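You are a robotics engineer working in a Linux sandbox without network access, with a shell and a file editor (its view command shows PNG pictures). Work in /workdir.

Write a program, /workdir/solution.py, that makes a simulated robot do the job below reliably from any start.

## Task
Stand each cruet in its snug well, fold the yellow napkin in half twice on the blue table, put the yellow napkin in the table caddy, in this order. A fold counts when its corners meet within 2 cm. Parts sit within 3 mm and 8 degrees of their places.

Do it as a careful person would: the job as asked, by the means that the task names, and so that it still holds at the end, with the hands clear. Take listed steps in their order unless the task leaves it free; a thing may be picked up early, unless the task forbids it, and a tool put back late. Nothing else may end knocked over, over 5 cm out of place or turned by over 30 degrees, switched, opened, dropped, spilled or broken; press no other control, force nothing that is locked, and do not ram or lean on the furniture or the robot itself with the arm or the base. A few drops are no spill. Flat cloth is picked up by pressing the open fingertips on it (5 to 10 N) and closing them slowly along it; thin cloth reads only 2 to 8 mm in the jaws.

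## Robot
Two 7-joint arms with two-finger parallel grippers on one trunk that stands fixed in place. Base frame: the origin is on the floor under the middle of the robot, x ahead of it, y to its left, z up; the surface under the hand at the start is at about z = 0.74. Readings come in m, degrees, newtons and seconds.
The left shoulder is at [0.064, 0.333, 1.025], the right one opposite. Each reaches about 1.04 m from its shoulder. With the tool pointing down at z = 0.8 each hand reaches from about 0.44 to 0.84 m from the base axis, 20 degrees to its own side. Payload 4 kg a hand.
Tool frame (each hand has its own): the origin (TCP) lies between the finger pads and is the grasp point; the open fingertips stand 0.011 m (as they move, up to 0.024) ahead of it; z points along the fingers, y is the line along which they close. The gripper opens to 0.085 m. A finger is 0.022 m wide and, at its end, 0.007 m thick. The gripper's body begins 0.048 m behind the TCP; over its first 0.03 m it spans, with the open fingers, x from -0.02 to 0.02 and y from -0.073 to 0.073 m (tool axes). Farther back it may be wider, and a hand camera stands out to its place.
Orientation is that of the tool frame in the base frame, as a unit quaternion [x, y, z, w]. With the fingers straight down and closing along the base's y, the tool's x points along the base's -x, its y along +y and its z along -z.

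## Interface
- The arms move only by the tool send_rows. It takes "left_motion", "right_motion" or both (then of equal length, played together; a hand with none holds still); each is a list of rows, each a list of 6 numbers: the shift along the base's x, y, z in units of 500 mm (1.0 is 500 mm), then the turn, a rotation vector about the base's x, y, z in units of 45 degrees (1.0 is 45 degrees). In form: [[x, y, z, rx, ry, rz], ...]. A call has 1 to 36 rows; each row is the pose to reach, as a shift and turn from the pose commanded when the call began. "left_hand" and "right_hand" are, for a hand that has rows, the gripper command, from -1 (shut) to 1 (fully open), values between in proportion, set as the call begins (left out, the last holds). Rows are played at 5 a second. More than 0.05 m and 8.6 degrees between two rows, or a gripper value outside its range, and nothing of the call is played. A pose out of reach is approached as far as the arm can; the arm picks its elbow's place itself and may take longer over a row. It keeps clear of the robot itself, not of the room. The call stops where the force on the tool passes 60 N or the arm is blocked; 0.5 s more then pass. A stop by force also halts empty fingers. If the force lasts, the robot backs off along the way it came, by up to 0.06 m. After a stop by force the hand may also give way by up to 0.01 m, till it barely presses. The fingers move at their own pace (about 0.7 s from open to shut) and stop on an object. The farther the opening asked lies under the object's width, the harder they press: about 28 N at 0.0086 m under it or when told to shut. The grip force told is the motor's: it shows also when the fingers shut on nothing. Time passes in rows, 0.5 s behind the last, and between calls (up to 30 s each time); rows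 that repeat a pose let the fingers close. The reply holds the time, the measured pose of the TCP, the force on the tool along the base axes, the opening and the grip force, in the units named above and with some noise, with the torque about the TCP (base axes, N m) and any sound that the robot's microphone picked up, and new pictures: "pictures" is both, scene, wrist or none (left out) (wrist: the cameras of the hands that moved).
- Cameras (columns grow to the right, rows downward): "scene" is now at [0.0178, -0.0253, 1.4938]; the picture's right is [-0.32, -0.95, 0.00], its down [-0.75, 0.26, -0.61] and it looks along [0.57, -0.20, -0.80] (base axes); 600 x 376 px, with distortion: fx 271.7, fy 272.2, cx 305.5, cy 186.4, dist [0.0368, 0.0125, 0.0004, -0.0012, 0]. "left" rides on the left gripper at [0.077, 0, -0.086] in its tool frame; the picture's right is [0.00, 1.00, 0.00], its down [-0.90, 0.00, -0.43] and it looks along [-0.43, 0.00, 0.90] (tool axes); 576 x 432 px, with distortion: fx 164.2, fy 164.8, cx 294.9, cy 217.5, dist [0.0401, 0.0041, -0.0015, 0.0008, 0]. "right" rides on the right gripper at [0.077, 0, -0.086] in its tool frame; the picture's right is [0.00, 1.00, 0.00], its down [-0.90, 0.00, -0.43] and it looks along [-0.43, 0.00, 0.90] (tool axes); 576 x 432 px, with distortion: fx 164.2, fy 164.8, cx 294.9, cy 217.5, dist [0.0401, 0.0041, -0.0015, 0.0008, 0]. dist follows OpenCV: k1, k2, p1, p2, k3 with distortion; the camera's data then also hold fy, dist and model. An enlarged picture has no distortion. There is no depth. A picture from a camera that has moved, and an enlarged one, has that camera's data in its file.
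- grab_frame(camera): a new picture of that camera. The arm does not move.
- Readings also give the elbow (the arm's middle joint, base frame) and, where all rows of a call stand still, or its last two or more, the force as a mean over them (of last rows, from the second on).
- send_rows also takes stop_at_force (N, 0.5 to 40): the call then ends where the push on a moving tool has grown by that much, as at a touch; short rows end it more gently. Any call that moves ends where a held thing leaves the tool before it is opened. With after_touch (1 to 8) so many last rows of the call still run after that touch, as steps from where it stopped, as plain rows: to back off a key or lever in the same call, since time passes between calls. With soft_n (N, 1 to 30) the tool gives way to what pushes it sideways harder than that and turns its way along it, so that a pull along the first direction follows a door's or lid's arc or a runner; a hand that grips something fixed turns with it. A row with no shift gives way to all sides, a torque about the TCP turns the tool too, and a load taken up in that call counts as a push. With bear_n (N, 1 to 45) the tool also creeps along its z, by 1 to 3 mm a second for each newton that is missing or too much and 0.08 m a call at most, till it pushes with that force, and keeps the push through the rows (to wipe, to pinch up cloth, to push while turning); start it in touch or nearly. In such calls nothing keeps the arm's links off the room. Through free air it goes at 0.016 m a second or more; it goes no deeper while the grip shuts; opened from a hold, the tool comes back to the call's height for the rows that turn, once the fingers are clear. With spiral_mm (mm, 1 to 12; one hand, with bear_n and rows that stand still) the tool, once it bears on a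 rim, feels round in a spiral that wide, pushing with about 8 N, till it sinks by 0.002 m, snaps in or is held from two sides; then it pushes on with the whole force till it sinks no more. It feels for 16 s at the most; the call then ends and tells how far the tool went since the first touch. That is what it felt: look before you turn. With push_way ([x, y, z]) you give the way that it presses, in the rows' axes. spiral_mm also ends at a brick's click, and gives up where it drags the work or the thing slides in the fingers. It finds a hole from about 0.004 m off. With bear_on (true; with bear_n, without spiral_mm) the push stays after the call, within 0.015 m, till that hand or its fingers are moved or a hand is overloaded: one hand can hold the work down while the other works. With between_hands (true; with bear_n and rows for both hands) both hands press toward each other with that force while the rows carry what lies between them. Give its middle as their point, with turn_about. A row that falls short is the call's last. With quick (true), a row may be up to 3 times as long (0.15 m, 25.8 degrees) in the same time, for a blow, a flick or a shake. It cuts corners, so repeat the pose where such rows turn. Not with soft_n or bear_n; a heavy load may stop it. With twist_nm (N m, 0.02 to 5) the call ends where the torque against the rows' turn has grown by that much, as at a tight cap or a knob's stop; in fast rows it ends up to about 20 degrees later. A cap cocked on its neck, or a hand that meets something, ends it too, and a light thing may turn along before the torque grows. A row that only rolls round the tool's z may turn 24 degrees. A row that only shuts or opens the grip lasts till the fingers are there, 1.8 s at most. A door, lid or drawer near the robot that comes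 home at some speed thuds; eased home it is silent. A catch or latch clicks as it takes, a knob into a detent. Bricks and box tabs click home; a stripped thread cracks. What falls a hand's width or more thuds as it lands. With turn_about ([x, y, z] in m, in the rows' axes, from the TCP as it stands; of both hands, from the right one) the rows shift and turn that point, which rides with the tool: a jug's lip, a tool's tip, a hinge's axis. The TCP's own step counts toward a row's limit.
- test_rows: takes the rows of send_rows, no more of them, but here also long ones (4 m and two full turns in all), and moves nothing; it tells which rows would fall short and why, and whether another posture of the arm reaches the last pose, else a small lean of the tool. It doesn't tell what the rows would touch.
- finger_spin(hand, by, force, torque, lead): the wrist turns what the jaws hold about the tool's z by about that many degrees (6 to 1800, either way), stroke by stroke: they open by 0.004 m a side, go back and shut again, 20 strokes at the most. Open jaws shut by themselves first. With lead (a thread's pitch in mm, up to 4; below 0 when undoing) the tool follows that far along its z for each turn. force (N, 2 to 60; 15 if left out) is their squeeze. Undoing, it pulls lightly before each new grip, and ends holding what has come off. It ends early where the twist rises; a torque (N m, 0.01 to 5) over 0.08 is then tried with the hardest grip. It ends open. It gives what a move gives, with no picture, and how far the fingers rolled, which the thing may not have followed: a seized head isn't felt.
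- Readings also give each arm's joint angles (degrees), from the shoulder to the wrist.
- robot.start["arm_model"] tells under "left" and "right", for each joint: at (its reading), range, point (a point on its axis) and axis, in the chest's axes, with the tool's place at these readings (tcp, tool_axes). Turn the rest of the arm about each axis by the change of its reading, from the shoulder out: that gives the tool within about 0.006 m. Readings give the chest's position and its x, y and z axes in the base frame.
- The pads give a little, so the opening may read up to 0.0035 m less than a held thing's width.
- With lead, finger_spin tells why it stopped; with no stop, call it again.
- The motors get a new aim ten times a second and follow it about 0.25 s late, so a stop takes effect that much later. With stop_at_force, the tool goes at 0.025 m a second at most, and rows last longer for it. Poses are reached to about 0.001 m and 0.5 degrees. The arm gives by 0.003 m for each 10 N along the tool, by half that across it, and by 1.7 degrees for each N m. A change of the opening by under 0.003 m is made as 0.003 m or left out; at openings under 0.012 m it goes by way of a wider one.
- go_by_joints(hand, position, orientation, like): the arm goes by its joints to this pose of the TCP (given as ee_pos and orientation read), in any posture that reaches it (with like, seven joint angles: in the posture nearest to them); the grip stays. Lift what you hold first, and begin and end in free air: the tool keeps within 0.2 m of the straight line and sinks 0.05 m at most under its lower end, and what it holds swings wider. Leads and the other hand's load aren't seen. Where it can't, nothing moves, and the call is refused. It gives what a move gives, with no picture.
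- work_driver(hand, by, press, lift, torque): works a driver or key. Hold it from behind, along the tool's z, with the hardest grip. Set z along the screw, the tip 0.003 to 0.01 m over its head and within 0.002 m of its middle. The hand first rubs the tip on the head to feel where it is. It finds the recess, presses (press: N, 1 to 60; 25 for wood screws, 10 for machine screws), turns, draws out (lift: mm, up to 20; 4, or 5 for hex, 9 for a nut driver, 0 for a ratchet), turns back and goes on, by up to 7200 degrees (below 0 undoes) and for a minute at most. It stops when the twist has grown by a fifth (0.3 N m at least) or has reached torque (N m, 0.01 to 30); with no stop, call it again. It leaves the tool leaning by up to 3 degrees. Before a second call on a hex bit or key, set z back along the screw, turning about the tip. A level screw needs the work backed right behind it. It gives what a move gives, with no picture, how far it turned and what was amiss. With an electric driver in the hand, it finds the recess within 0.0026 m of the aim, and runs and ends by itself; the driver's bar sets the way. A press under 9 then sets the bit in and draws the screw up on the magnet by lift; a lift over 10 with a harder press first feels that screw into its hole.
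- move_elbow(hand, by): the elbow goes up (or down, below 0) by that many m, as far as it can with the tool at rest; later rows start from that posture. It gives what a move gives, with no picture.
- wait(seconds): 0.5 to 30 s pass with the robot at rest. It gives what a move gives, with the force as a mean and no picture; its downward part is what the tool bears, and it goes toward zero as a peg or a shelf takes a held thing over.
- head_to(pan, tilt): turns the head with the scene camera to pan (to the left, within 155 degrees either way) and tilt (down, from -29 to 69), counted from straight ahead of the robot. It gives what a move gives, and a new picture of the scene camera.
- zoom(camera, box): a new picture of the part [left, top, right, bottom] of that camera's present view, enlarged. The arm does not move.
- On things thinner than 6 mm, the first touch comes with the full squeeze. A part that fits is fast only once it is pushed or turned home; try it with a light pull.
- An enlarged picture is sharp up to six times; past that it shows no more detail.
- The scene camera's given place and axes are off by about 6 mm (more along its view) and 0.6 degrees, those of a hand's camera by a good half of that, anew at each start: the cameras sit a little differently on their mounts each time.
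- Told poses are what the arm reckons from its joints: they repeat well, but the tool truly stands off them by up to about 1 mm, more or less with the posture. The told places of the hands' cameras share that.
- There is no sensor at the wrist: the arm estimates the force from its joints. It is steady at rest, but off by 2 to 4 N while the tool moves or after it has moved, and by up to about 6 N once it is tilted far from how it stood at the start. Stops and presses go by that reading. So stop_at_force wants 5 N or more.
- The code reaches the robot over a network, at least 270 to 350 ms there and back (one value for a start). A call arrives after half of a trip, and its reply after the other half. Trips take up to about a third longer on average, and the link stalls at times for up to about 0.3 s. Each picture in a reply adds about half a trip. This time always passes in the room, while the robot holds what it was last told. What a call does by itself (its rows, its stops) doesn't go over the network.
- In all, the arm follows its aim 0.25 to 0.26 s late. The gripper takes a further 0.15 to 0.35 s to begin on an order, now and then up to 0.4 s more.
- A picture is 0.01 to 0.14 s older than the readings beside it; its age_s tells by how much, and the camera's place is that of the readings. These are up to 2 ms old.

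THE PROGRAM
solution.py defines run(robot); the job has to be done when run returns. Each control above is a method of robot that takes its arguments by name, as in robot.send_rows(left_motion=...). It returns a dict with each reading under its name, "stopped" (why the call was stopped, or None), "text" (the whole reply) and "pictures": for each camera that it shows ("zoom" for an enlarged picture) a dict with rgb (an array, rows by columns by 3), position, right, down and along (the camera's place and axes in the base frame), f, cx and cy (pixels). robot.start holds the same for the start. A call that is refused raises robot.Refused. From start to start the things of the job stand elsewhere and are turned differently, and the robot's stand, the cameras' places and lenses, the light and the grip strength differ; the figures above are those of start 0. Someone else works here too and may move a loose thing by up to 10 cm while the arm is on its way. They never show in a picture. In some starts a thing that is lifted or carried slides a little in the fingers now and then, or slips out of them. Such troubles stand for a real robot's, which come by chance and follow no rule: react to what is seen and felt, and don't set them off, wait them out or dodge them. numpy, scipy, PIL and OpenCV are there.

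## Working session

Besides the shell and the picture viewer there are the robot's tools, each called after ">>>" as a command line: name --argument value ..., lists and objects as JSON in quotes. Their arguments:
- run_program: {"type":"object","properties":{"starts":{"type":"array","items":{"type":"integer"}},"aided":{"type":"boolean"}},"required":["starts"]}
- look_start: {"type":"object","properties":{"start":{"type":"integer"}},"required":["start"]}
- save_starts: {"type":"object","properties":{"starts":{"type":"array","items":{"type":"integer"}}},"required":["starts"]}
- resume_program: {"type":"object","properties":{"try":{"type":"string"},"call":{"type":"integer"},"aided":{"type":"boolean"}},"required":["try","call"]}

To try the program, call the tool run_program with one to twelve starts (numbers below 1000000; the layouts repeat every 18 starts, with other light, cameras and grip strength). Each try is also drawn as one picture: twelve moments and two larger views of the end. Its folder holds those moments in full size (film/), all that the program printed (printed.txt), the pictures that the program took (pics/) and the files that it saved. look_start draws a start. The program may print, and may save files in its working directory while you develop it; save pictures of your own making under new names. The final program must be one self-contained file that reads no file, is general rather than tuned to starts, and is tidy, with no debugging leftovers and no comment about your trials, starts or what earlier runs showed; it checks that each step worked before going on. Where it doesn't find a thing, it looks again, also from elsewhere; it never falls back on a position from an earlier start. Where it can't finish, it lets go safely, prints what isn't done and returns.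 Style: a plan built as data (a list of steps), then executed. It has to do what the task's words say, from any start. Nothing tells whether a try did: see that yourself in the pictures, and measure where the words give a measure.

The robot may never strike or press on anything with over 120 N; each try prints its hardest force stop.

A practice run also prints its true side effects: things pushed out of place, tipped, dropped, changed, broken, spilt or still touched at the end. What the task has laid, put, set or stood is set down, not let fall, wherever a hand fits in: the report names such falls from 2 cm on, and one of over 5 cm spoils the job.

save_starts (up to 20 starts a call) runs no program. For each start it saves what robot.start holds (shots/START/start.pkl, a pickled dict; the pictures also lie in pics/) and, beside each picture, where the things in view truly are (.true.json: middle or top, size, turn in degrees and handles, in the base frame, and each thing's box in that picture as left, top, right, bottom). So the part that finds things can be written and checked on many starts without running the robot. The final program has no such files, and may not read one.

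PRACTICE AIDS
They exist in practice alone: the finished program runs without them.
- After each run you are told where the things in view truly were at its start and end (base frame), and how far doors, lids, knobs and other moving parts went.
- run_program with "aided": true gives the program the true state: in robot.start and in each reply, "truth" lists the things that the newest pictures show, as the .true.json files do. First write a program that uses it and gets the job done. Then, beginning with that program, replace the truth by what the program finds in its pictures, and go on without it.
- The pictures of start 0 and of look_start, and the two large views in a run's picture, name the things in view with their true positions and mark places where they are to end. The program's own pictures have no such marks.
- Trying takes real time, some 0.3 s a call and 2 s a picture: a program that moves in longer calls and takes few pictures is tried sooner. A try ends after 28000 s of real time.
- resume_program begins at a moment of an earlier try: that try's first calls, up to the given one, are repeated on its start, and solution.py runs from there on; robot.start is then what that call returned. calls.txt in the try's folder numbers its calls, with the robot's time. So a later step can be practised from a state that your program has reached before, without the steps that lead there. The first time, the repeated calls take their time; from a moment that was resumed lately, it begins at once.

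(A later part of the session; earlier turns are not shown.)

View /workdir/my/a.png

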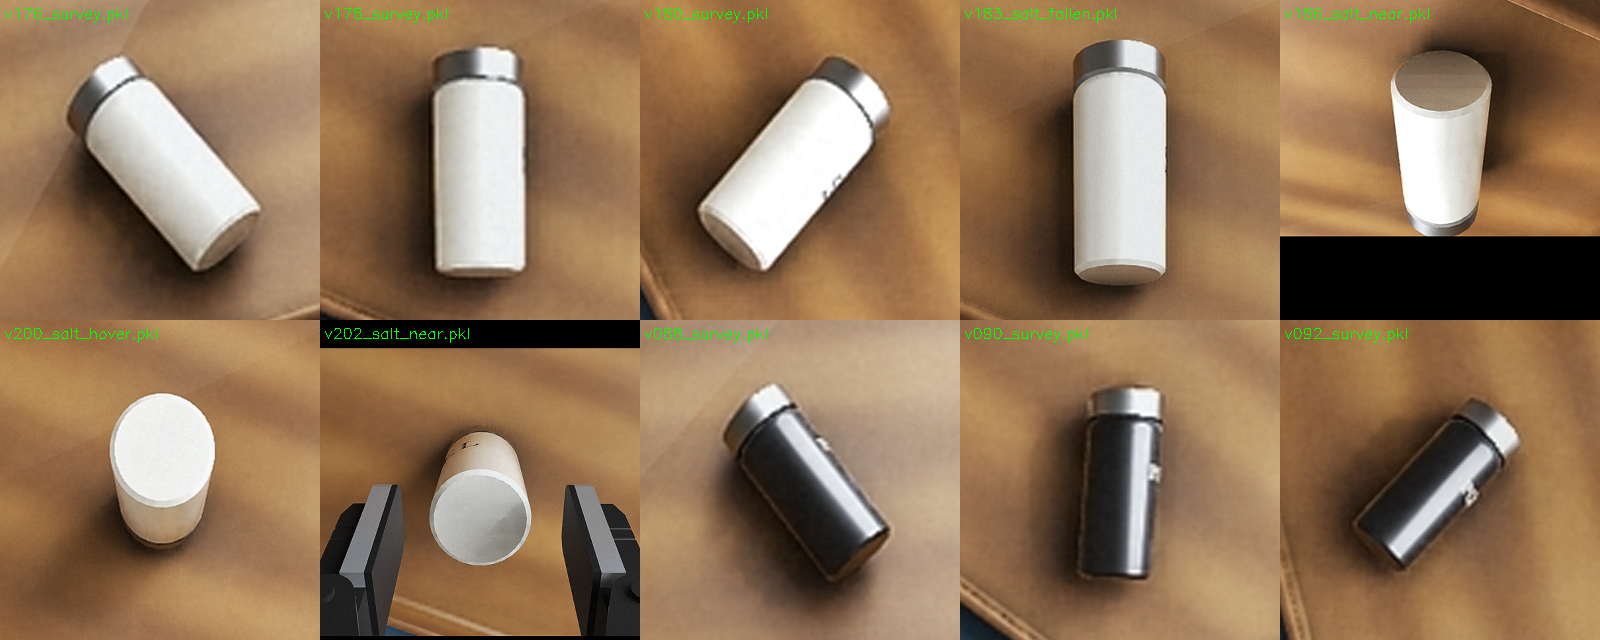

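```bash
cd /workdir && wc -l src/*.py && cat src/core.py
```

```text
    89 src/cl.py
    22 src/cl2.py
    90 src/cl3.py
    40 src/cl4.py
   490 src/cloth.py
   262 src/cloth_v1.py
   428 src/cloth_v2.py
   449 src/cloth_v3.py
   317 src/core.py
   600 src/cruets.py
   390 src/cruets_v1.py
    75 src/dev.py
    70 src/main.py
    10 src/main0.py
   140 src/seen.py
   367 src/sight.py
   123 src/x1.py
    23 src/x10.py
    14 src/x11.py
    41 src/x12.py
     5 src/x13.py
    12 src/x14.py
     4 src/x15.py
    17 src/x16.py
    51 src/x2.py
    29 src/x3.py
    13 src/x4.py
    39 src/x5.py
    48 src/x6.py
     6 src/x7.py
    20 src/x8.py
    37 src/x9.py
  4321 total
"""Stand six cruets in their wells, fold the napkin in half twice and lay it in the caddy.

Lengths are in metres and angles in degrees, in the robot's base frame. A pose is a pair of a
position and a rotation. The plan is a list of steps, built in `build_plan` and worked off in `run`.
"""
from collections import namedtuple
from contextlib import suppress
from itertools import product

import cv2
import numpy as np
from scipy import ndimage
from scipy.optimize import least_squares
from scipy.spatial.transform import Rotation

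TABLE_Z = 0.74
UP = np.array([0.0, 0.0, 1.0])
HANDS = ("left", "right")
FULL_GAP = 0.085
WRIST_TO_TCP = 0.3095
WRIST_REACH = 0.70
HAND_CAMERA = np.array([0.077, 0.0, -0.086])
FREE_Z = 0.93


class Failure(Exception):
    """A step did not work; the message tells what was seen or felt."""


# ---------------------------------------------------------------- geometry

def heading(angle):
    """Level unit vector (or vectors) at `angle` from the base's x axis."""
    a = np.radians(angle)
    return np.stack([np.cos(a), np.sin(a), np.zeros_like(a)], -1)


def toward(angle):
    return heading(angle)[..., :2]


def angle_of(v):
    return float(np.degrees(np.arctan2(v[1], v[0])))


def wrap(angle):
    return (angle + 180.0) % 360.0 - 180.0


def norm(v):
    return np.linalg.norm(v, axis=-1)


def unit(v):
    return v / np.maximum(norm(v), 1e-12)[..., None]


def at_height(p, z):
    return np.array([p[0], p[1], z], float)


def tool(yaw, tilt, roll=180.0):
    """Fingers down, leaning by `tilt` toward `yaw`; with roll 180 the camera leads."""
    return Rotation.from_euler("ZYZ", [yaw, 180.0 - tilt, roll], degrees=True)


def yaw_of(turn):
    return angle_of(turn.apply([1, 0, 0]))


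def tilt_of(axis):
    """The tool's tilt at which a direction, given in tool axes, points straight up."""
    return angle_of((-axis[2], axis[0]))


def raised(pose, z):
    """The pose, lifted to height z if it is lower."""
    return at_height(pose[0], max(z, pose[0][2])), pose[1]


def viewpoint(target, distance, yaw, tilt, roll=180.0):
    """The pose in which a hand's camera sees `target` well clear of the fingers."""
    turn = tool(yaw, tilt, roll)
    return target - turn.apply(HAND_CAMERA + UP * distance), turn


def tip_reach(gap):
    """How far the fingertips stand ahead of the TCP at this opening."""
    return 0.024 - 0.013 * (gap / FULL_GAP) ** 2


# ---------------------------------------------------------------- pictures

class View:
    """An enlarged, distortion-free picture with its pinhole camera."""

    def __init__(self, rgb, origin, axes, focal, centre):
        self.rgb, self.origin, self.axes, self.focal, self.centre = rgb, origin, axes, focal, centre

    def corrected(self, error):
        """The same picture with the camera shifted by error[:3] and turned by error[3:]."""
        axes = Rotation.from_rotvec(error[3:]).as_matrix() @ self.axes
        return View(self.rgb, self.origin + error[:3] @ self.axes, axes, self.focal, self.centre)

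    def within(self, pose):
        """The same picture with its camera given in the frame of a pose."""
        back = pose[1].inv()
        return View(self.rgb, back.apply(self.origin - pose[0]), back.apply(self.axes), self.focal, self.centre)

    def coarse(self, point, cell):
        """The picture shrunk until a pixel is at least `cell` wide at the distance of `point`."""
        scale = min(1.0, norm(point - self.origin) / self.focal / cell)
        rgb = cv2.resize(self.rgb, None, fx=scale, fy=scale, interpolation=cv2.INTER_AREA)
        return View(rgb, self.origin, self.axes, self.focal * scale, (self.centre + 0.5) * scale - 0.5)

    def pixels(self, points):
        d = (points - self.origin) @ self.axes.T
        return self.centre + self.focal * d[..., :2] / np.maximum(d[..., 2:], 1e-3)

    def inside(self, pixels, margin=2):
        size = np.array(self.rgb.shape[1::-1])
        return np.all((pixels >= margin) & (pixels < size - margin), -1)


def sample(image, pixels):
    """Values of an image at a two-dimensional array of pixel places."""
    return cv2.remap(image, pixels.astype(np.float32), None, cv2.INTER_LINEAR, borderMode=cv2.BORDER_REPLICATE)


# ---------------------------------------------------------------- the robot

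class Arm:
    """Kinematics of one arm, from the robot's own model of it."""

    def __init__(self, start, hand):
        model, chest = start["arm_model"][hand], np.array(start["chest position"])
        self.side = 1 if hand == "left" else -1
        self.home = np.radians(model["at"])
        self.limits = np.array(model["range"])
        self.points = np.array(model["point"]) + chest
        self.axes = unit(np.array(model["axis"]))
        self.tcp = np.array(model["tcp"]) + chest
        self.frame = Rotation.from_matrix(np.array(model["tool_axes"]).T).as_matrix()
        self.shoulder = self.points[1]

    def bearing(self, point):
        return angle_of(point - self.shoulder)

    def stretch(self, pose):
        """Distance of the wrist from the shoulder at this pose."""
        return norm(pose[0] - pose[1].apply(UP * WRIST_TO_TCP) - self.shoulder)

    def forward(self, joints):
        turn, shift, points, axes = np.eye(3), np.zeros(3), [], []
        for point, axis, change in zip(self.points, self.axes, joints - self.home):
            points.append(turn @ point + shift)
            axes.append(turn @ axis)
            step = cv2.Rodrigues(axes[-1] * change)[0]
            turn, shift = step @ turn, step @ (shift - points[-1]) + points[-1]
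        return turn @ self.tcp + shift, turn @ self.frame, np.array(points), np.array(axes)

    def swivel(self, points):
        """How far the elbow leans outward from straight above the shoulder-wrist line."""
        line = unit(points[5] - points[1])
        aside = unit(np.cross(UP, line))
        elbow = points[3] - points[1]
        return self.side * np.arctan2(elbow @ aside, elbow @ np.cross(line, aside))

    def solve(self, pose, swivel=20.0):
        """Joint angles for a pose with the elbow up, or None if there are none within the limits."""
        goal, frame, lean = pose[0], pose[1].as_matrix(), np.radians(swivel)
        toward = np.radians(self.bearing(goal - frame[:, 2] * WRIST_TO_TCP))
        joints = np.array([-self.side * toward - lean, 0.8, -lean, 1.3, lean, 0.9, 0.0])
        _, now, _, axes = self.forward(joints)
        d = now.T @ frame
        joints[6] = np.arctan2(d[1, 0] - d[0, 1], d[0, 0] + d[1, 1]) * np.sign(axes[6] @ now[:, 2])
        for _ in range(30):
            tcp, now, points, axes = self.forward(joints)
            turn = cv2.Rodrigues(frame @ now.T)[0].ravel()
            miss = np.r_[goal - tcp, 0.3 * turn, 0.1 * (lean - self.swivel(points))]
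            if np.abs(miss).max() < 5e-4:
                angles = wrap(np.degrees(joints))
                free = (angles > self.limits[:, 0] + 4) & (angles < self.limits[:, 1] - 4)
                return angles if free.all() else None
            slopes = np.vstack([np.cross(axes, tcp - points).T, 0.3 * axes.T, np.zeros(7)])
            for i in range(4):
                moved = points.copy()
                moved[i + 1:] += 1e-4 * np.cross(axes[i], points[i + 1:] - points[i])
                slopes[6, i] = 1e3 * (self.swivel(moved) - self.swivel(points))
            step = np.linalg.solve(slopes.T @ slopes + 1e-5 * np.eye(7), slopes.T @ miss)
            joints = joints + step * min(1.0, 0.4 / np.abs(step).max())
        return None


class Rig:
    """The robot with its latest readings: moves in base coordinates, and calibrated views."""

    def __init__(self, robot):
        self.robot, self.state = robot, robot.start
        self.arms = {hand: Arm(robot.start, hand) for hand in HANDS}
        self.lenses = {name: self.view_of(picture) for name, picture in robot.start["pictures"].items()}
        self.start_poses = {hand: self.pose(hand) for hand in HANDS}
        self.camera_errors = {name: np.zeros(6) for name in self.lenses}

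    @staticmethod
    def view_of(picture):
        axes = np.array([picture["right"], picture["down"], picture["along"]], float)
        return View(picture["rgb"], np.array(picture["position"], float), axes, picture["f"],
                    np.array([picture["cx"], picture["cy"]]))

    def call(self, name, **arguments):
        reply = getattr(self.robot, name)(**arguments)
        if "left_ee_pos" in reply:
            self.state = reply
        DEV.called(self, name, arguments, reply)  #dbg
        return reply

    def pose(self, hand):
        return np.array(self.state[hand + "_ee_pos"]), Rotation.from_quat(self.state[hand + "_orientation"])

    def gap(self, hand):
        return self.state[hand + "_finger_gap"]

    def follow(self, paths, step=0.04, grip=None, hold=1, **options):
        """Lead the hands together through their poses; returns why the robot stopped, if it did."""
        rows = {hand: [self.pose(hand)] for hand in paths}
        for goals in zip(*paths.values()):
            legs = [(rows[hand][-1], p - rows[hand][-1][0], (r * rows[hand][-1][1].inv()).as_rotvec())
                    for hand, (p, r) in zip(paths, goals)]
            count = int(max(max(norm(shift) / step, np.degrees(norm(turn)) / 7) for _, shift, turn in legs)) + 1
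            for hand, ((p, r), shift, turn) in zip(paths, legs):
                rows[hand] += [(p + shift * k / count, Rotation.from_rotvec(turn * k / count) * r)
                               for k in range(1, count + 1)]
        rows = {hand: poses[1:] + poses[-1:] * hold for hand, poses in rows.items()}
        for first in range(0, len(next(iter(rows.values()))), 36):
            if first and not all(self.arrived(hand, poses[first - 1], 0.01) for hand, poses in rows.items()):
                return "a hand fell short"
            arguments = dict(options)
            for hand, poses in rows.items():
                p0, r0 = self.pose(hand)
                arguments[hand + "_motion"] = [
                    np.r_[(p - p0) / 0.5, (r * r0.inv()).as_rotvec(degrees=True) / 45].tolist()
                    for p, r in poses[first:first + 36]]
                if grip is not None:
                    arguments[hand + "_hand"] = float(np.clip(2 * grip / FULL_GAP - 1, -1, 1))
            stopped = self.call("send_rows", **arguments)["stopped"]
            if stopped:
                return stopped
        return None

    def move(self, hand, *poses, **options):
        return self.follow({hand: poses}, **options)

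    def shift(self, hand, by, **options):
        p, r = self.pose(hand)
        return self.move(hand, (p + by, r), **options)

    def grip(self, hand, gap):
        return self.shift(hand, np.zeros(3), grip=gap, hold=0)

    def arrived(self, hand, pose, within=0.005):
        p, r = self.pose(hand)
        return norm(p - pose[0]) < within and np.degrees((r * pose[1].inv()).magnitude()) < 4

    def by_joints(self, hand, pose):
        """Go by the joints into a posture with the elbow up; tells whether the robot took one."""
        for swivel in (20, 0, 40, -20):
            joints = self.arms[hand].solve(pose, swivel)
            if joints is None:
                continue
            try:
                self.call("go_by_joints", hand=hand, position=pose[0].tolist(),
                          orientation=pose[1].as_quat().tolist(), like=joints.tolist())
                return True
            except self.robot.Refused:
                DEV.log("R refused swing", swivel, str(sys.exc_info()[1])[:200])  #dbg
                continue
        return False

    def swing(self, hand, pose):
        """Rise into free air, go by the joints to above the pose, if need be in two legs, and come down."""
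        if self.pose(hand)[0][2] < FREE_Z - 0.02:
            self.move(hand, raised(self.pose(hand), FREE_Z), hold=0)
        above = raised(pose, FREE_Z)
        if not self.by_joints(hand, above) and self.arms[hand].solve(above) is not None:
            self.by_joints(hand, (at_height((self.pose(hand)[0] + above[0]) / 2, 1.02), tool(yaw_of(above[1]), 25)))
            self.by_joints(hand, above)
        if not self.arrived(hand, pose):
            self.move(hand, above, pose)
        return self.arrived(hand, pose, 0.02)

    def turn_head(self, point):
        sight = point - self.lenses["scene"].origin
        tilt = float(np.degrees(np.arctan2(-sight[2], norm(sight[:2]))))
        reply = self.call("head_to", pan=angle_of(sight), tilt=min(tilt, 68.0))
        self.lenses["scene"] = self.view_of(reply["pictures"]["scene"])

    def camera(self, name):
        """The whole view of a camera from where it is now, without a picture."""
        lens = self.lenses[name]
        if name not in HANDS:
            return lens
        (p0, r0), (p, r) = self.start_poses[name], self.pose(name)
        turn = r * r0.inv()
        return View(lens.rgb, p + turn.apply(lens.origin - p0), turn.apply(lens.axes), lens.focal, lens.centre)

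    def look(self, name, point, radius):
        """An enlarged picture of what lies within `radius` of a point."""
        whole = self.camera(name)
        size = np.array(whole.rgb.shape[1::-1])
        corners = whole.pixels(point + radius * np.vstack([heading(np.arange(0, 360, 45)), UP * 0.5]))
        low, high = corners.min(0), corners.max(0)
        half = size / 2 * np.clip(((high - low) / size).max(), 1 / 6, 1)
        middle = np.clip((low + high) / 2, half, size - half)
        box = np.r_[middle - half, middle + half].round().astype(int).tolist()
        picture = self.call("zoom", camera=name, box=box)["pictures"]["zoom"]
        return self.view_of(picture).corrected(self.camera_errors[name])
```

```bash
cd /workdir && cat src/cruets.py
```

```text
# ---------------------------------------------------------------- what is known, and looking

PARKED = {"left": (np.array([0.32, 0.42, 1.10]), tool(20, 0)), "right": (np.array([0.33, -0.72, 1.08]), tool(-50, 0))}
TRAY_FLOOR = 0.746


class Job:
    """The robot and what it has found out about the table."""

    def __init__(self, robot):
        self.rig = Rig(robot)
        self.table = None
        self.caddy = None
        self.stances = {}
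        self.seated = set()
        self.last_seen = None
        self.held = None
        self.edge = None
        self.head_edge = None
        self.lane = None
        self.hold = None

    def on_table(self, point):
        """How far inside the table's outline a point lies."""
        return cv2.pointPolygonTest(self.table, (float(point[0]), float(point[1])), True)

    def spots(self, inward):
        """Points on the left, the middle and the right of the table, so far inward from its near edge."""
        left, right, _, far = self.table
        return [at_height(left + (right - left) * s + unit(far - left) * inward, TABLE_Z) for s in (0.14, 0.5, 0.86)]

    def missing(self):
        return [cruet for cruet in CRUETS if cruet not in self.stances]

    def standing(self, cruet):
        return Stance(self.caddy.well(cruet), UP) if cruet in self.seated else self.stances[cruet]

    def posts(self, but=None):
        """The cruets as upright cylinders: rows of x, y, radius and height of the top."""
        return np.array([post for cruet in self.stances if cruet != but
                         for post in posts_of(cruet, self.standing(cruet))]).reshape(-1, 4)


def posts_of(cruet, stance):
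    corners = profile(cruet)[2:-1]
    if not stance.upright():
        return [(*(stance.foot + stance.axis * h)[:2], cruet.diameter / 2, stance.foot[2] + cruet.diameter / 2)
                for h in np.arange(0.005, cruet.height, 0.01)]
    steps = [(r, h) for low, high in zip(corners, corners[1:]) for r, h in np.linspace(low, high, 3)]
    return [(*stance.foot[:2], r, stance.foot[2] + h) for r, h in steps]


def park(job, *hands):
    for hand in hands:
        if not job.rig.arrived(hand, PARKED[hand], 0.03):
            job.rig.swing(hand, PARKED[hand])


def view_table(job):
    """The head camera's picture of the whole table, with both arms out of the way."""
    park(job, *HANDS)
    DEV.tag = "table"  #dbg
    return job.rig.look("scene", at_height(job.table.mean(0), TABLE_Z), norm(job.table - job.table.mean(0)).max())


def table_views(job):
    """Pictures in which to look for a thing: the head camera's, then the right hand's from above the table."""
    yield view_table(job)
    for spot in job.spots(0.25):
        job.rig.swing("right", viewpoint(spot, 0.42, job.rig.arms["right"].bearing(spot), 25))
        yield job.rig.look("right", spot, 0.35)


def find_table(job):
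    park(job, *HANDS)
    for pan in (0, -45, 45):
        job.rig.turn_head(heading(pan) * 0.7 + UP * TABLE_Z)
        DEV.tag = "room"  #dbg
        job.table = spot_table(job.rig.look("scene", heading(pan) * 0.7 + UP * TABLE_Z, 2.0))
        if job.table is not None:
            job.rig.turn_head(at_height(job.table.mean(0), TABLE_Z) * [0.82, 1, 1])
            outline_now = spot_table(view_table(job))
            job.table = job.table if outline_now is None else outline_now
            return
    raise Failure("no blue table is in sight")


def find_caddy(job):
    """Find the caddy roughly; a closer measurement of it is kept unless it has moved since."""
    yaws = np.arange(0, 360, 3) if job.caddy is None else job.caddy.yaw + np.arange(-45, 46, 2)
    for view in table_views(job):
        caddy, score = spot_caddy(view, Chart(job.table.min(0) - 0.1, job.table.max(0) + 0.1, 0.003), yaws)
        DEV.log("caddy", caddy, score)  #dbg
        if score > 0.7:
            break
    else:
        raise Failure("the caddy is not in sight")
    if job.caddy is None or norm(caddy.point(0, WELL_ROW, 0) - job.caddy.point(0, WELL_ROW, 0)) > 0.025:
        job.caddy = caddy


def view_wells(job, tilt, roll, distance):
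    middle = job.caddy.point(0, WELL_ROW, CADDY_TOP)
    job.rig.swing("right", viewpoint(middle, distance, job.rig.arms["right"].bearing(middle), tilt, roll))
    DEV.tag = "wells"  #dbg
    return job.rig.look("right", middle, 0.17)


def measure_wells(job):
    """Look at the wells from four sides, for the caddy's place and the right camera's true mounting."""
    find_caddy(job)
    job.rig.camera_errors["right"] = np.zeros(6)
    views = [view_wells(job, *way) for way in ((45, 100, 0.28), (58, 180, 0.36), (45, 260, 0.28), (40, 180, 0.28))]
    chart, yaws = Chart.around(job.caddy, 0.25, 0.002), job.caddy.yaw + np.arange(-6, 7, 1.5)
    guesses = [spot_caddy(view, chart, yaws)[0] for view in views]
    fits = [fit_caddy(views, guess, CRUETS, True, (0.006, 0.005, 0.005, 0.003, 0.002, 0.001)) for guess in guesses]
    caddy, error, share = max(fits, key=lambda fit: fit[2])
    DEV.log("calibrated", caddy, error * 1000, share)  #dbg
    if share < 0.65:
        raise Failure("the views of the wells do not agree")
    job.caddy, job.rig.camera_errors["right"] = caddy, error


def track_caddy(job, view, cruet):
    """Bring the caddy's place up to date from a close view; tells whether the cruet's well was seen."""
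    for wide in (False, True):
        guess = job.caddy
        if wide:
            guess, _ = spot_caddy(view, Chart.around(guess, 0.3, 0.002), guess.yaw + np.arange(-20, 21, 1.5))
        caddy = fit_caddy([view], guess, CRUETS)[0]
        caddy, _, share = fit_caddy([view], caddy, [cruet], spans=(0.001,))
        DEV.log("track", wide, np.array(caddy) - job.caddy, share)  #dbg
        if share > 0.5:
            job.caddy = caddy
            return True
    return False


def ground_under(views, cruet, foot):
    """The height of what a cruet stands on: the blue table, or else a tray."""
    ring = at_height(foot, TABLE_Z) + heading(np.arange(0, 360, 15)) * (cruet.diameter / 2 + 0.003)
    blue = np.mean([blueness(sample(view.rgb, view.pixels(ring)[None])) > 0.05 for view in views])
    return TABLE_Z if blue > 0.25 else TRAY_FLOOR


def standing_matches(views, cruet, chart, ground=None):
    """Where the views show the cruet standing on the table or a tray, or else at a given height, as (score, stance)."""
    for score, stance in spot_cruet(views, cruet, chart, ground or TABLE_Z + 0.004):
        foot = at_height(stance.foot, ground or ground_under(views, cruet, stance.foot))
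        stance, share = fit_cruet(views, cruet, Stance(foot, UP), (0.003, 0.003, 0.0002), 0.02)
        score /= cruet.clarity
        if share > 0.55 and (score > 0.82 or score > 0.68 and not wrong_colour(views, cruet, stance)):
            yield score, stance


def lying_matches(views, cruet, spot):
    """Where the views show the cruet lying on its side, as (score, stance); a cap tells the top from the foot."""
    def fit(stance):
        return fit_cruet(views, cruet, stance, (0.005, 0.005, 0.005), 8, (0.006, 0.004, 0.003, 0.002, 0.001))

    height, axes = TABLE_Z + 0.004 + cruet.diameter / 2, heading(np.arange(0, 360, 12))
    for _, stance in spot_cruet(views[1:2], cruet, Chart.around(spot, 0.23, 0.003), height, axes, 12):
        stance, share = fit(stance)
        score, reverse = match_score(views, cruet, stance) / cruet.clarity, stance.reversed(cruet.height)
        if score > 0.74 and share > 0.6 and not wrong_colour(views, cruet, stance):
            wrong_way = not cruet.necked and cap_contrast(views, cruet, reverse) > cap_contrast(views, cruet, stance)
            yield score, fit(reverse)[0] if wrong_way else stance


def note_match(job, score, cruet, stance):
    """Take a match for the cruet's place if there is room for it there; an empty well can look like a filled one."""
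    middle, posts = stance.point(cruet.height / 2), job.posts()
    off_well = norm(stance.foot - job.caddy.well(cruet)) if stance.upright() else np.inf
    expected = job.last_seen is not None and norm((job.last_seen - middle)[:2]) < 0.03
    if not (off_well < 0.005 and expected or off_well < 0.035 and score > 0.85):
        posts = np.vstack([posts, job.caddy.walls()])
    crowded = np.any(norm(posts[:, :2] - middle[:2]) < posts[:, 2] + cruet.diameter / 4)
    DEV.log("match", cruet.name, round(score, 2), stance, crowded, DEV.off(cruet, stance))  #dbg
    if cruet not in job.stances and not crowded and job.on_table(middle) > -0.04:
        job.stances[cruet] = stance
        if off_well < 0.005:
            job.seated.add(cruet)


def survey(job, spot, fallen):
    """Look at a spot from three sides with the right hand, and note which missing cruets stand or have fallen there."""
    rig, spot = job.rig, at_height(spot, 0.77)
    views, matches = [], []
    for turn, tilt in ((-40, 28), (0, 15), (40, 28)):
        yaw = rig.arms["right"].bearing(spot) + turn
        rig.swing("right", viewpoint(spot + heading(yaw) * 0.03, 0.36, yaw, tilt))
        DEV.tag = "survey"  #dbg
        views.append(rig.look("right", spot, 0.22))
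    for cruet in job.missing():
        found = list(standing_matches(views, cruet, Chart.around(spot, 0.23, 0.002)))
        if fallen and all(score < 0.9 for score, _ in found):
            found += standing_matches(views, cruet, Chart.around(job.caddy.well(cruet), 0.03, 0.002), CADDY_TOP)
            found += lying_matches(views, cruet, spot)
        matches += [(score, cruet, stance) for score, stance in found]
    for match in sorted(matches, key=lambda match: -match[0]):
        note_match(job, *match)


def likely_spot(job, cruets):
    """The middle of the group of places at which the head camera sees a likeness of these cruets."""
    view, chart = view_table(job), Chart(job.table.min(0), job.table.max(0), 0.003)
    matches = [match for cruet in cruets for match in spot_cruet([view], cruet, chart, TABLE_Z, count=1)]
    hints = np.array([stance.foot for _, stance in matches])
    if not len(hints):
        return at_height(job.table.mean(0), TABLE_Z)
    hints = hints[norm(hints - hints[norm(hints[:, None] - hints).sum(1).argmin()]) < 0.3]
    return (hints.min(0) + hints.max(0)) / 2


def search_spots(job):
    """Where to look for missing cruets, and whether for fallen ones: likely places first, then all over the table."""
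    if job.last_seen is not None:
        yield job.last_seen, True
    hint = likely_spot(job, job.missing())
    yield hint, job.last_seen is not None
    spots = job.spots(0.13) + job.spots(0.38)
    for spot in sorted(spots, key=lambda spot: norm(spot - (hint if job.last_seen is None else job.last_seen))):
        yield spot, True


def find_cruets(job):
    """Find all cruets whose place is not known; where one was lost, the caddy may have moved as well."""
    if job.missing() and job.last_seen is not None:
        view = view_wells(job, 25, 180, 0.38)
        any(track_caddy(job, view, cruet) for cruet in CRUETS[::-1])
    spots = search_spots(job)
    while job.missing():
        spot, fallen = next(spots, (None, None))
        if spot is None:
            raise Failure("not found: " + ", ".join(cruet.name for cruet in job.missing()))
        survey(job, spot, fallen)


# ---------------------------------------------------------------- choosing how to hold a cruet

GRASP_HEIGHT, FALLEN_GRASP_HEIGHT = 0.048, 0.033
PICK_PLAY, PLACE_PLAY = 0.014, 0.006
TILTS = (-33, 72)
Choice = namedtuple("Choice", "merit room pose")
Carry = namedtuple("Carry", "merit room tilt pick place")


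def hand_spheres(gap):
    """The hand as spheres in the tool frame: rows of x, y, z and radius."""
    half, tip = gap / 2, tip_reach(gap)
    links = ((0.007, 0.004, 0.004, 0.005), (0.007, 0.004, 0.014, 0.005), (0.007, 0.004, 0.024, 0.005),
             (0.005, 0.007, 0.034, 0.009), (0.009, 0.008, 0.047, 0.011), (0.004, 0.022, 0.050, 0.010))
    finger = [(side * x, half + y, tip - back, r) for x, y, back, r in links for side in (1, -1)]
    finger += [(0, half / 2 + 0.042, -0.058, 0.013), (0, 0.058, -0.08, 0.014)]
    body = [(0, 0, z, 0.04) for z in (-0.10, -0.13)] + [(0, 0, z, 0.048) for z in (-0.17, -0.21, -0.26, -0.31)]
    camera = [(0.08, y, -0.10, 0.03) for y in (-0.02, 0, 0.02)]
    return np.array(finger + [(x, -y, z, r) for x, y, z, r in finger] + body + camera)


def loaded_spheres(held):
    """The hand together with its cruet, which may have slid down a little."""
    radius = held.cruet.diameter / 2
    load = [(*held.stance.point(h), radius) for h in np.linspace(radius - 0.028, held.cruet.height - radius, 5)]
    return np.vstack([hand_spheres(held.cruet.diameter + PLACE_PLAY), load])


def clearance(pose, spheres, posts):
    """The least distance between spheres that ride on the tool and upright cylinders."""
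    if not len(posts):
        return 1.0
    centres = (pose[0] + pose[1].apply(spheres[:, :3]))[:, None]
    beside, above = norm(centres[..., :2] - posts[:, :2]) - posts[:, 2], centres[..., 2] - posts[:, 3]
    distance = np.hypot(np.maximum(beside, 0), np.maximum(above, 0)) + np.minimum(np.maximum(beside, above), 0)
    return float((distance - spheres[:, 3:]).min())


def choose_pose(job, options, spheres, posts):
    """Of pairs of a cost and a pose, the pose within reach that leaves the right hand most room for its cost."""
    arm, choices = job.rig.arms["right"], []
    for cost, pose in options:
        if 0.30 < arm.stretch(pose) < WRIST_REACH + 0.02:
            room, strain = clearance(pose, spheres, posts), max(0, arm.stretch(pose) - WRIST_REACH + 0.005)
            choices.append(Choice(min(room, 0.012) + 3 * min(room + 0.002, 0) - cost - 0.15 * strain, room, pose))
    for merit, room, pose in sorted(choices, key=lambda choice: -choice.merit):
        postures = [arm.solve((pose[0] + UP * lift, pose[1])) for lift in (0, 0.12)]
        if all(joints is not None for joints in postures):
            straight_wrist = max(0, 25 - min(joints[5] for joints in postures))
            return Choice(merit - 1e-4 * straight_wrist, room, pose)
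    return Choice(-1.0, -1.0, None)


def plan_carry(job, cruet):
    """The tilt and the two headings that leave the hand most room at the standing cruet and at its well."""
    def choose(foot, tilt, play):
        bearing = job.rig.arms["right"].bearing(foot)
        options = [(abs(turn) * 3e-5, (foot + UP * GRASP_HEIGHT, tool(bearing + turn, tilt)))
                   for turn in range(-80, 81, 5)]
        return choose_pose(job, options, hand_spheres(cruet.diameter + play), job.posts(cruet))

    carries = []
    for tilt in range(30 if cruet.necked else 14, 56, 8):
        pick, place = choose(job.stances[cruet].foot, tilt, PICK_PLAY), choose(job.caddy.well(cruet), tilt, PLACE_PLAY)
        merit = min(pick.merit, place.merit) + 0.3 * max(pick.merit, place.merit) - tilt * 2e-5
        carries.append(Carry(merit, min(pick.room, place.room), tilt, pick.pose, place.pose))
    return max(carries, key=lambda carry: carry.merit)
< truncated lines 308-312 >
...ooms = {}
    for cruet in CRUETS:
        if cruet not in job.seated and max(rooms.values(), default=0) < 0.005:
            rooms[cruet] = plan_carry(job, cruet).room
    return max(rooms, key=rooms.get)


def plan_fallen_grasp(job, cruet):
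    """A grasp from above on a lying cruet, if possible leaning toward its top so that it can be stood up."""
    stance, gap, options = job.stances[cruet], cruet.diameter + PICK_PLAY, []
    tips = np.array([(x, y, tip_reach(gap)) for x in (-0.011, 0.011) for y in (-gap / 2 - 0.007, gap / 2 + 0.007)])
    for side, tilt, lean, depth in product((0, 180), range(-30, 51, 10), range(-24, 25, 8), (0.011, 0.005)):
        turn = Rotation.from_rotvec(stance.axis * lean, degrees=True) * tool(angle_of(stance.axis) + side, tilt)
        fingers = turn.apply(UP)
        back = max(tip_reach(gap) - depth, (0.002 - cruet.diameter / 2 - turn.apply(tips)[:, 2].min()) / -fingers[2])
        bite, stands_at = tip_reach(gap) - back, tilt_of(turn.inv().apply(stance.axis))
        if bite > 0.002 and min(abs(stands_at), abs(stands_at - 90), abs(stands_at + 90)) < 60:
            needs_regrasp = not TILTS[0] < stands_at < TILTS[1]
            cost = 0.5 * (0.011 - bite) + 1e-4 * abs(lean) + 5e-5 * abs(tilt) + 0.008 * needs_regrasp
            options.append((cost, (stance.point(FALLEN_GRASP_HEIGHT) - fingers * back, turn)))
    return choose_pose(job, options, hand_spheres(gap), np.vstack([job.posts(cruet), job.caddy.walls()]))


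def plan_setting_aside(job):
    """A pose that stands the held cruet on the caddy's floor, or else lays it there ready to be stood up."""
    arm, (cruet, stance), options = job.rig.arms["right"], job.held[:2], []
    for along, across, pitch, turned in product((-0.07, 0, 0.07), (-0.075, -0.02), (0, 90, -90), range(-180, 180, 15)):
        spot, tilt = job.caddy.point(along, across, CADDY_FLOOR), tilt_of(stance.axis) + pitch
        turn = tool(arm.bearing(spot) + turned, tilt)
        if not TILTS[0] < tilt < TILTS[1]:
            continue
        if not pitch:
            cost = 3e-5 * abs(turned) + 0.01 * arm.stretch((spot, turn))
            options.append((cost, (spot - turn.apply(stance.foot), turn)))
        elif arm.stretch((spot + UP * 0.03, tool(angle_of(turn.apply(stance.axis)), -25))) < WRIST_REACH - 0.01:
            middle = spot + UP * cruet.diameter / 2
            options.append((0.03 + 1e-5 * abs(turned), (middle - turn.apply(stance.point(cruet.height / 2)), turn)))
    return choose_pose(job, options, loaded_spheres(job.held), np.vstack([job.posts(cruet), job.caddy.walls()]))


# ---------------------------------------------------------------- standing the cruets in their wells

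# The held cruet's stance in tool axes, and how the hand's camera saw it there, as (stance, share).
Held = namedtuple("Held", "cruet stance seen")
ON_THE_LIP = 0.0155


def sight_cruet(job, cruet, stance, within):
    """Look for a cruet within some distance of where it should be; returns its stance or None."""
    view = job.rig.look("right", stance.point(cruet.height / 2), 0.07 + within)
    chart = Chart.around(stance.foot, within, 0.001)
    for score, match in spot_cruet([view], cruet, chart, stance.foot[2], [stance.axis], 2):
        match, share = fit_cruet([view], cruet, match, (0.003, 0.003, 0.0001), 0.02 if stance.upright() else 1.0)
        DEV.log("sight", cruet.name, round(score, 2), round(share, 2), (match.foot - stance.foot) * 1000, DEV.off(cruet, match))  #dbg
        if score + share > 1.35:
            return match
    return None


def close_view(job, cruet, stance):
    return job.rig.look("right", stance.point(cruet.height * 0.7), 0.05 if stance.upright() else 0.07)


def refit_cruet(view, cruet, stance):
    """The cruet's exact stance from right above it, or None if it is not there."""
    match, share = fit_cruet([view], cruet, stance, (0.003, 0.003, 0.0001), 0.02, (0.004, 0.003, 0.002, 0.001))
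    DEV.log("refit", cruet.name, round(share, 2), (match.foot - stance.foot) * 1000, DEV.off(cruet, match))  #dbg
    return match if share > (0.5 if stance.upright() else 0.35) and norm(match.foot - stance.foot) < 0.006 else None


def fit_in_hand(job, view, cruet, stance):
    return fit_cruet([view.within(job.rig.pose("right"))], cruet, stance, (0.004, 0.001, 0.004), 3)


def lose(job, cruet, spot, why):
    """Note that a cruet has to be looked for, and give up this attempt."""
    job.stances.pop(cruet, None)
    job.held, job.last_seen = None, spot
    raise Failure(f"the {cruet.name} cruet {why}")


def reach_for(job, cruet, grasp, way_up):
    """Bring the open fingers around a cruet from `way_up`, following it with the camera."""
    rig, stance, turn = job.rig, job.stances[cruet], grasp[1]
    offset, gone = grasp[0] - stance.foot, "is no longer where it was"
    stance = sight_cruet(job, cruet, stance, 0.01) or lose(job, cruet, stance.foot, gone)
    over = (stance.foot + offset + way_up, turn)
    if not stance.upright():
        rig.swing("right", raised(over, FREE_Z))
    rig.move("right", raised(over, 0.90), over, grip=cruet.diameter + PICK_PLAY)
    DEV.tag = cruet.name + "_near"  #dbg
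    if not rig.arrived("right", over):
        raise Failure(f"the hand does not get over the {cruet.name} cruet")
    stance = refit_cruet(close_view(job, cruet, stance), cruet, stance) or lose(job, cruet, stance.foot, gone)
    job.stances[cruet], grasp = stance, (stance.foot + offset, turn)
    if rig.move("right", (grasp[0] + way_up, turn), grasp, step=0.02, stop_at_force=9):
        rig.shift("right", UP * 0.001)
    DEV.tag = cruet.name + "_open"  #dbg
    if not rig.arrived("right", grasp, 0.005 if stance.upright() else 0.012):
        lose(job, cruet, stance.foot, "is not between the fingers")
    if refit_cruet(close_view(job, cruet, stance), cruet, stance) is None:
        lose(job, cruet, stance.foot, gone)


def close_on(job, cruet):
    """Shut the fingers on a cruet and note how it sits in them; tells whether they hold it alone."""
    rig, stance = job.rig, job.stances[cruet]
    rig.grip("right", 0.0)
    if abs(rig.gap("right") - cruet.diameter + 0.0007) > 0.002:
        rig.grip("right", cruet.diameter + PICK_PLAY)
        return False
    DEV.tag = cruet.name + "_held"  #dbg
    view, (p, r) = close_view(job, cruet, stance), rig.pose("right")
    stance = refit_cruet(view, cruet, stance) or stance
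    stance = Stance(r.inv().apply(stance.foot - p), r.inv().apply(stance.axis))
    job.held = Held(cruet, stance, fit_in_hand(job, view, cruet, stance))
    return True


def pick_standing(job, cruet):
    rig, foot, carry = job.rig, job.stances[cruet].foot, plan_carry(job, cruet)
    DEV.log("PLAN", cruet.name, round(carry.room, 4), carry.tilt); DEV.tag = cruet.name + "_hover"  #dbg
    if carry.room < -0.004:
        raise Failure(f"there is no room for the hand at the {cruet.name} cruet")
    rig.swing("right", viewpoint(foot + UP * 0.03, 0.30, yaw_of(carry.pick[1]), min(carry.tilt, 25)))
    rig.grip("right", FULL_GAP)
    reach_for(job, cruet, carry.pick, UP * (cruet.height + 0.03 - GRASP_HEIGHT))
    if not close_on(job, cruet):
        lose(job, cruet, foot, "was not grasped")
    return carry


def pick_fallen(job, cruet):
    """Grasp a lying cruet; where the fingers catch a rim along with it, take it a little higher."""
    rig, middle, choice = job.rig, job.stances[cruet].point(cruet.height / 2), plan_fallen_grasp(job, cruet)
    DEV.fallen(job, cruet, choice); DEV.tag = cruet.name + "_fallen"  #dbg
    if choice.room < -0.002:
        raise Failure(f"there is no room for the hand at the fallen {cruet.name} cruet")
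    rig.swing("right", viewpoint(middle, 0.30, rig.arms["right"].bearing(middle), 20))
    rig.grip("right", FULL_GAP)
    way_up = unit(np.cross(job.stances[cruet].axis, choice.pose[1].apply([0, 1, 0])))
    reach_for(job, cruet, choice.pose, way_up * np.sign(way_up[2]) * 0.06)
    for _ in range(3):
        if close_on(job, cruet):
            return
        rig.shift("right", UP * 0.004)
    lose(job, cruet, middle, "was not grasped")


def check_hold(job):
    if job.rig.gap("right") < job.held.cruet.diameter - 0.005:
        lose(job, job.held.cruet, job.rig.pose("right")[0], "slipped out of the fingers")


def check_slide(job):
    """See whether the held cruet still sits in the fingers as it did; a small slide is allowed for."""
    (cruet, stance, (before, share_before)), (p, r) = job.held, job.rig.pose("right")
    DEV.tag = cruet.name + "_slide"  #dbg
    view = close_view(job, cruet, Stance(p + r.apply(stance.foot), UP))
    now, share = fit_in_hand(job, view, cruet, stance)
    slide, turned = now.foot - before.foot, tilt_of(now.axis) - tilt_of(before.axis)
    DEV.slide(job, r.apply(slide), turned, share_before, share)  #dbg
    if norm(slide) > 0.008 or abs(turned) > 6 or share < share_before - 0.25:
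        raise Failure(f"the {cruet.name} cruet has shifted in the fingers")


def carry_cruet(job, goal):
    """Take the held cruet to above `goal`, no higher than the other cruets make it necessary."""
    rig, start, posts = job.rig, job.rig.pose("right"), job.posts(job.held.cruet)
    spheres, turn = loaded_spheres(job.held), (goal[1] * start[1].inv()).as_rotvec()
    for z in np.arange(0.86, 0.95, 0.01):
        way = [(at_height(start[0] + (goal[0] - start[0]) * s, z), Rotation.from_rotvec(turn * s) * start[1])
               for s in np.linspace(0, 1, 40)]
        if min(clearance(pose, spheres, posts) for pose in way) > 0.005:
            break
    tipped = abs(goal[1].apply(UP)[2] - start[1].apply(UP)[2]) > 0.15 or np.degrees(norm(turn)) > 150
    DEV.drop(job, way)  #dbg
    if rig.move("right", *([raised(start, 0.97)] if tipped else [way[0], way[-1]]), step=0.035, hold=2):
        rig.call("wait", seconds=1.0)
    check_hold(job)
    if not rig.arrived("right", way[-1], 0.01):
        rig.swing("right", raised(way[-1], 0.97))
        check_hold(job)


def poise_cruet(job, goal):
    """Bring the held cruet to just above the pose in which it is to be set down."""
    rig = job.rig
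    above = raised(goal, rig.pose("right")[0][2])
    rig.move("right", above, above, above, (goal[0] + UP * 0.05, goal[1]), step=0.03, hold=2)
    check_hold(job)
    if norm((rig.pose("right")[0] - goal[0])[:2]) > 0.003:
        raise Failure(f"the hand does not get the {job.held.cruet.name} cruet over its place")


def lower_cruet(job, goal, beyond):
    """Lower the held cruet until it bears, at most `beyond` its goal; returns how far above the goal it stopped."""
    job.rig.move("right", (goal[0] + UP * 0.04, goal[1]), (goal[0] - UP * beyond, goal[1]), step=0.01, stop_at_force=9)
    return job.rig.pose("right")[0][2] - goal[0][2]


def release_cruet(job):
    """Open the fingers a little and lift them off; returns the stance in which the cruet was let go."""
    (cruet, stance, _), (p, r) = job.held, job.rig.pose("right")
    job.rig.grip("right", cruet.diameter + PLACE_PLAY)
    job.held = None
    job.rig.move("right", raised((p, r), CADDY_FLOOR + cruet.height + 0.05), step=0.03, hold=0)
    foot, axis = p + r.apply(stance.foot), r.apply(stance.axis)
    if axis[2] > 0.7:
        return Stance(at_height(foot, CADDY_FLOOR), UP)
    return Stance(at_height(foot, CADDY_FLOOR + cruet.diameter / 2), unit(at_height(axis, 0)))


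def push_home(job, goal):
    """Lower the held cruet into its well: if it catches, let the lip guide it, and only then feel round for the way."""
    rig, cruet = job.rig, job.held.cruet
    touched = lower_cruet(job, goal, 0.004)
    DEV.log("LOWERED", cruet.name, round(touched, 4))  #dbg
    if touched > ON_THE_LIP + 0.015:
        raise Failure(f"the {cruet.name} cruet meets something above its well")
    inside = max(ON_THE_LIP, touched - 0.012)
    for above, feel in ((0.002, dict(soft_n=4, hold=12)), (inside, dict(spiral_mm=5, hold=2))):
        if rig.pose("right")[0][2] - goal[0][2] > above:
            rig.shift("right", np.zeros(3), bear_n=10, push_way=[0, 0, -1], **feel)
    DEV.log("SEAT", cruet.name, (rig.pose("right")[0] - goal[0]) * 1000)  #dbg
    check_hold(job)
    if rig.pose("right")[0][2] - goal[0][2] > inside:
        raise Failure(f"the {cruet.name} cruet did not go into its well")


def insert_cruet(job, carry):
    """Bring the held cruet to its well and push it home."""
    rig, (cruet, stance, _), turn = job.rig, job.held, carry.place[1]
    for back in (0.07, 0.12, 0.04, 0.10):
        before = job.caddy.well(cruet)
        carry_cruet(job, (before - heading(yaw_of(turn)) * (back + 0.002 * max(0, 40 - carry.tilt)), turn))
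        DEV.tag = cruet.name + "_well"  #dbg
        if track_caddy(job, rig.look("right", at_height(before, CADDY_TOP), 0.09 if back == 0.07 else 0.2), cruet):
            if norm(job.caddy.well(cruet) - before) < 0.02:
                break
    else:
        raise Failure(f"the {cruet.name} cruet's well is not in sight")
    goal = (job.caddy.well(cruet) - turn.apply(stance.foot), turn)
    poise_cruet(job, goal)
    check_slide(job)
    push_home(job, goal)


def set_cruet_aside(job):
    """Set the held cruet down on the caddy's floor, from where it can be grasped afresh."""
    cruet, choice = job.held.cruet, plan_setting_aside(job)
    DEV.fallen(job, cruet, choice)  #dbg
    if choice.pose is None:
        raise Failure(f"there is no place in the caddy for the {cruet.name} cruet")
    carry_cruet(job, choice.pose)
    poise_cruet(job, choice.pose)
    lower_cruet(job, choice.pose, max(0.004, choice.pose[0][2] - CADDY_FLOOR - 0.03))
    job.stances[cruet] = release_cruet(job)


def put_cruet_down(job):
    """Lower the held cruet onto the caddy's floor just as the hand holds it."""
    rig, cruet = job.rig, job.held.cruet
    spot = (job.caddy.point(0, BAY_ACROSS, CADDY_FLOOR + 0.02), rig.pose("right")[1])
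    rig.move("right", raised(rig.pose("right"), FREE_Z), raised(spot, FREE_Z), step=0.03)
    if job.on_table(rig.pose("right")[0]) < 0.05:
        raise Failure(f"the hand does not get the {cruet.name} cruet over the table")
    rig.shift("right", UP * (spot[0][2] - FREE_Z), step=0.01, stop_at_force=9)
    job.stances[cruet] = release_cruet(job)


def stand_cruets(job, count):
    """Stand one more cruet in its well, so that `count` of them are in place; fallen ones are stood up first."""
    find_cruets(job)
    for cruet, _ in product(CRUETS, range(3)):
        if not job.standing(cruet).upright():
            pick_fallen(job, cruet)
            set_cruet_aside(job)
    if len(job.seated) >= count:
        return
    cruet = next_cruet(job)
    carry = pick_standing(job, cruet)
    insert_cruet(job, carry)
    stance = release_cruet(job)
    job.rig.move("right", raised(viewpoint(stance.point(0.04), 0.22, yaw_of(carry.place[1]), 32), 0.90), grip=FULL_GAP)
    DEV.tag = cruet.name + "_stood"  #dbg
    if sight_cruet(job, cruet, stance, 0.005) is None:
        lose(job, cruet, stance.foot, "is not seen in its well")
    job.seated.add(cruet)
```

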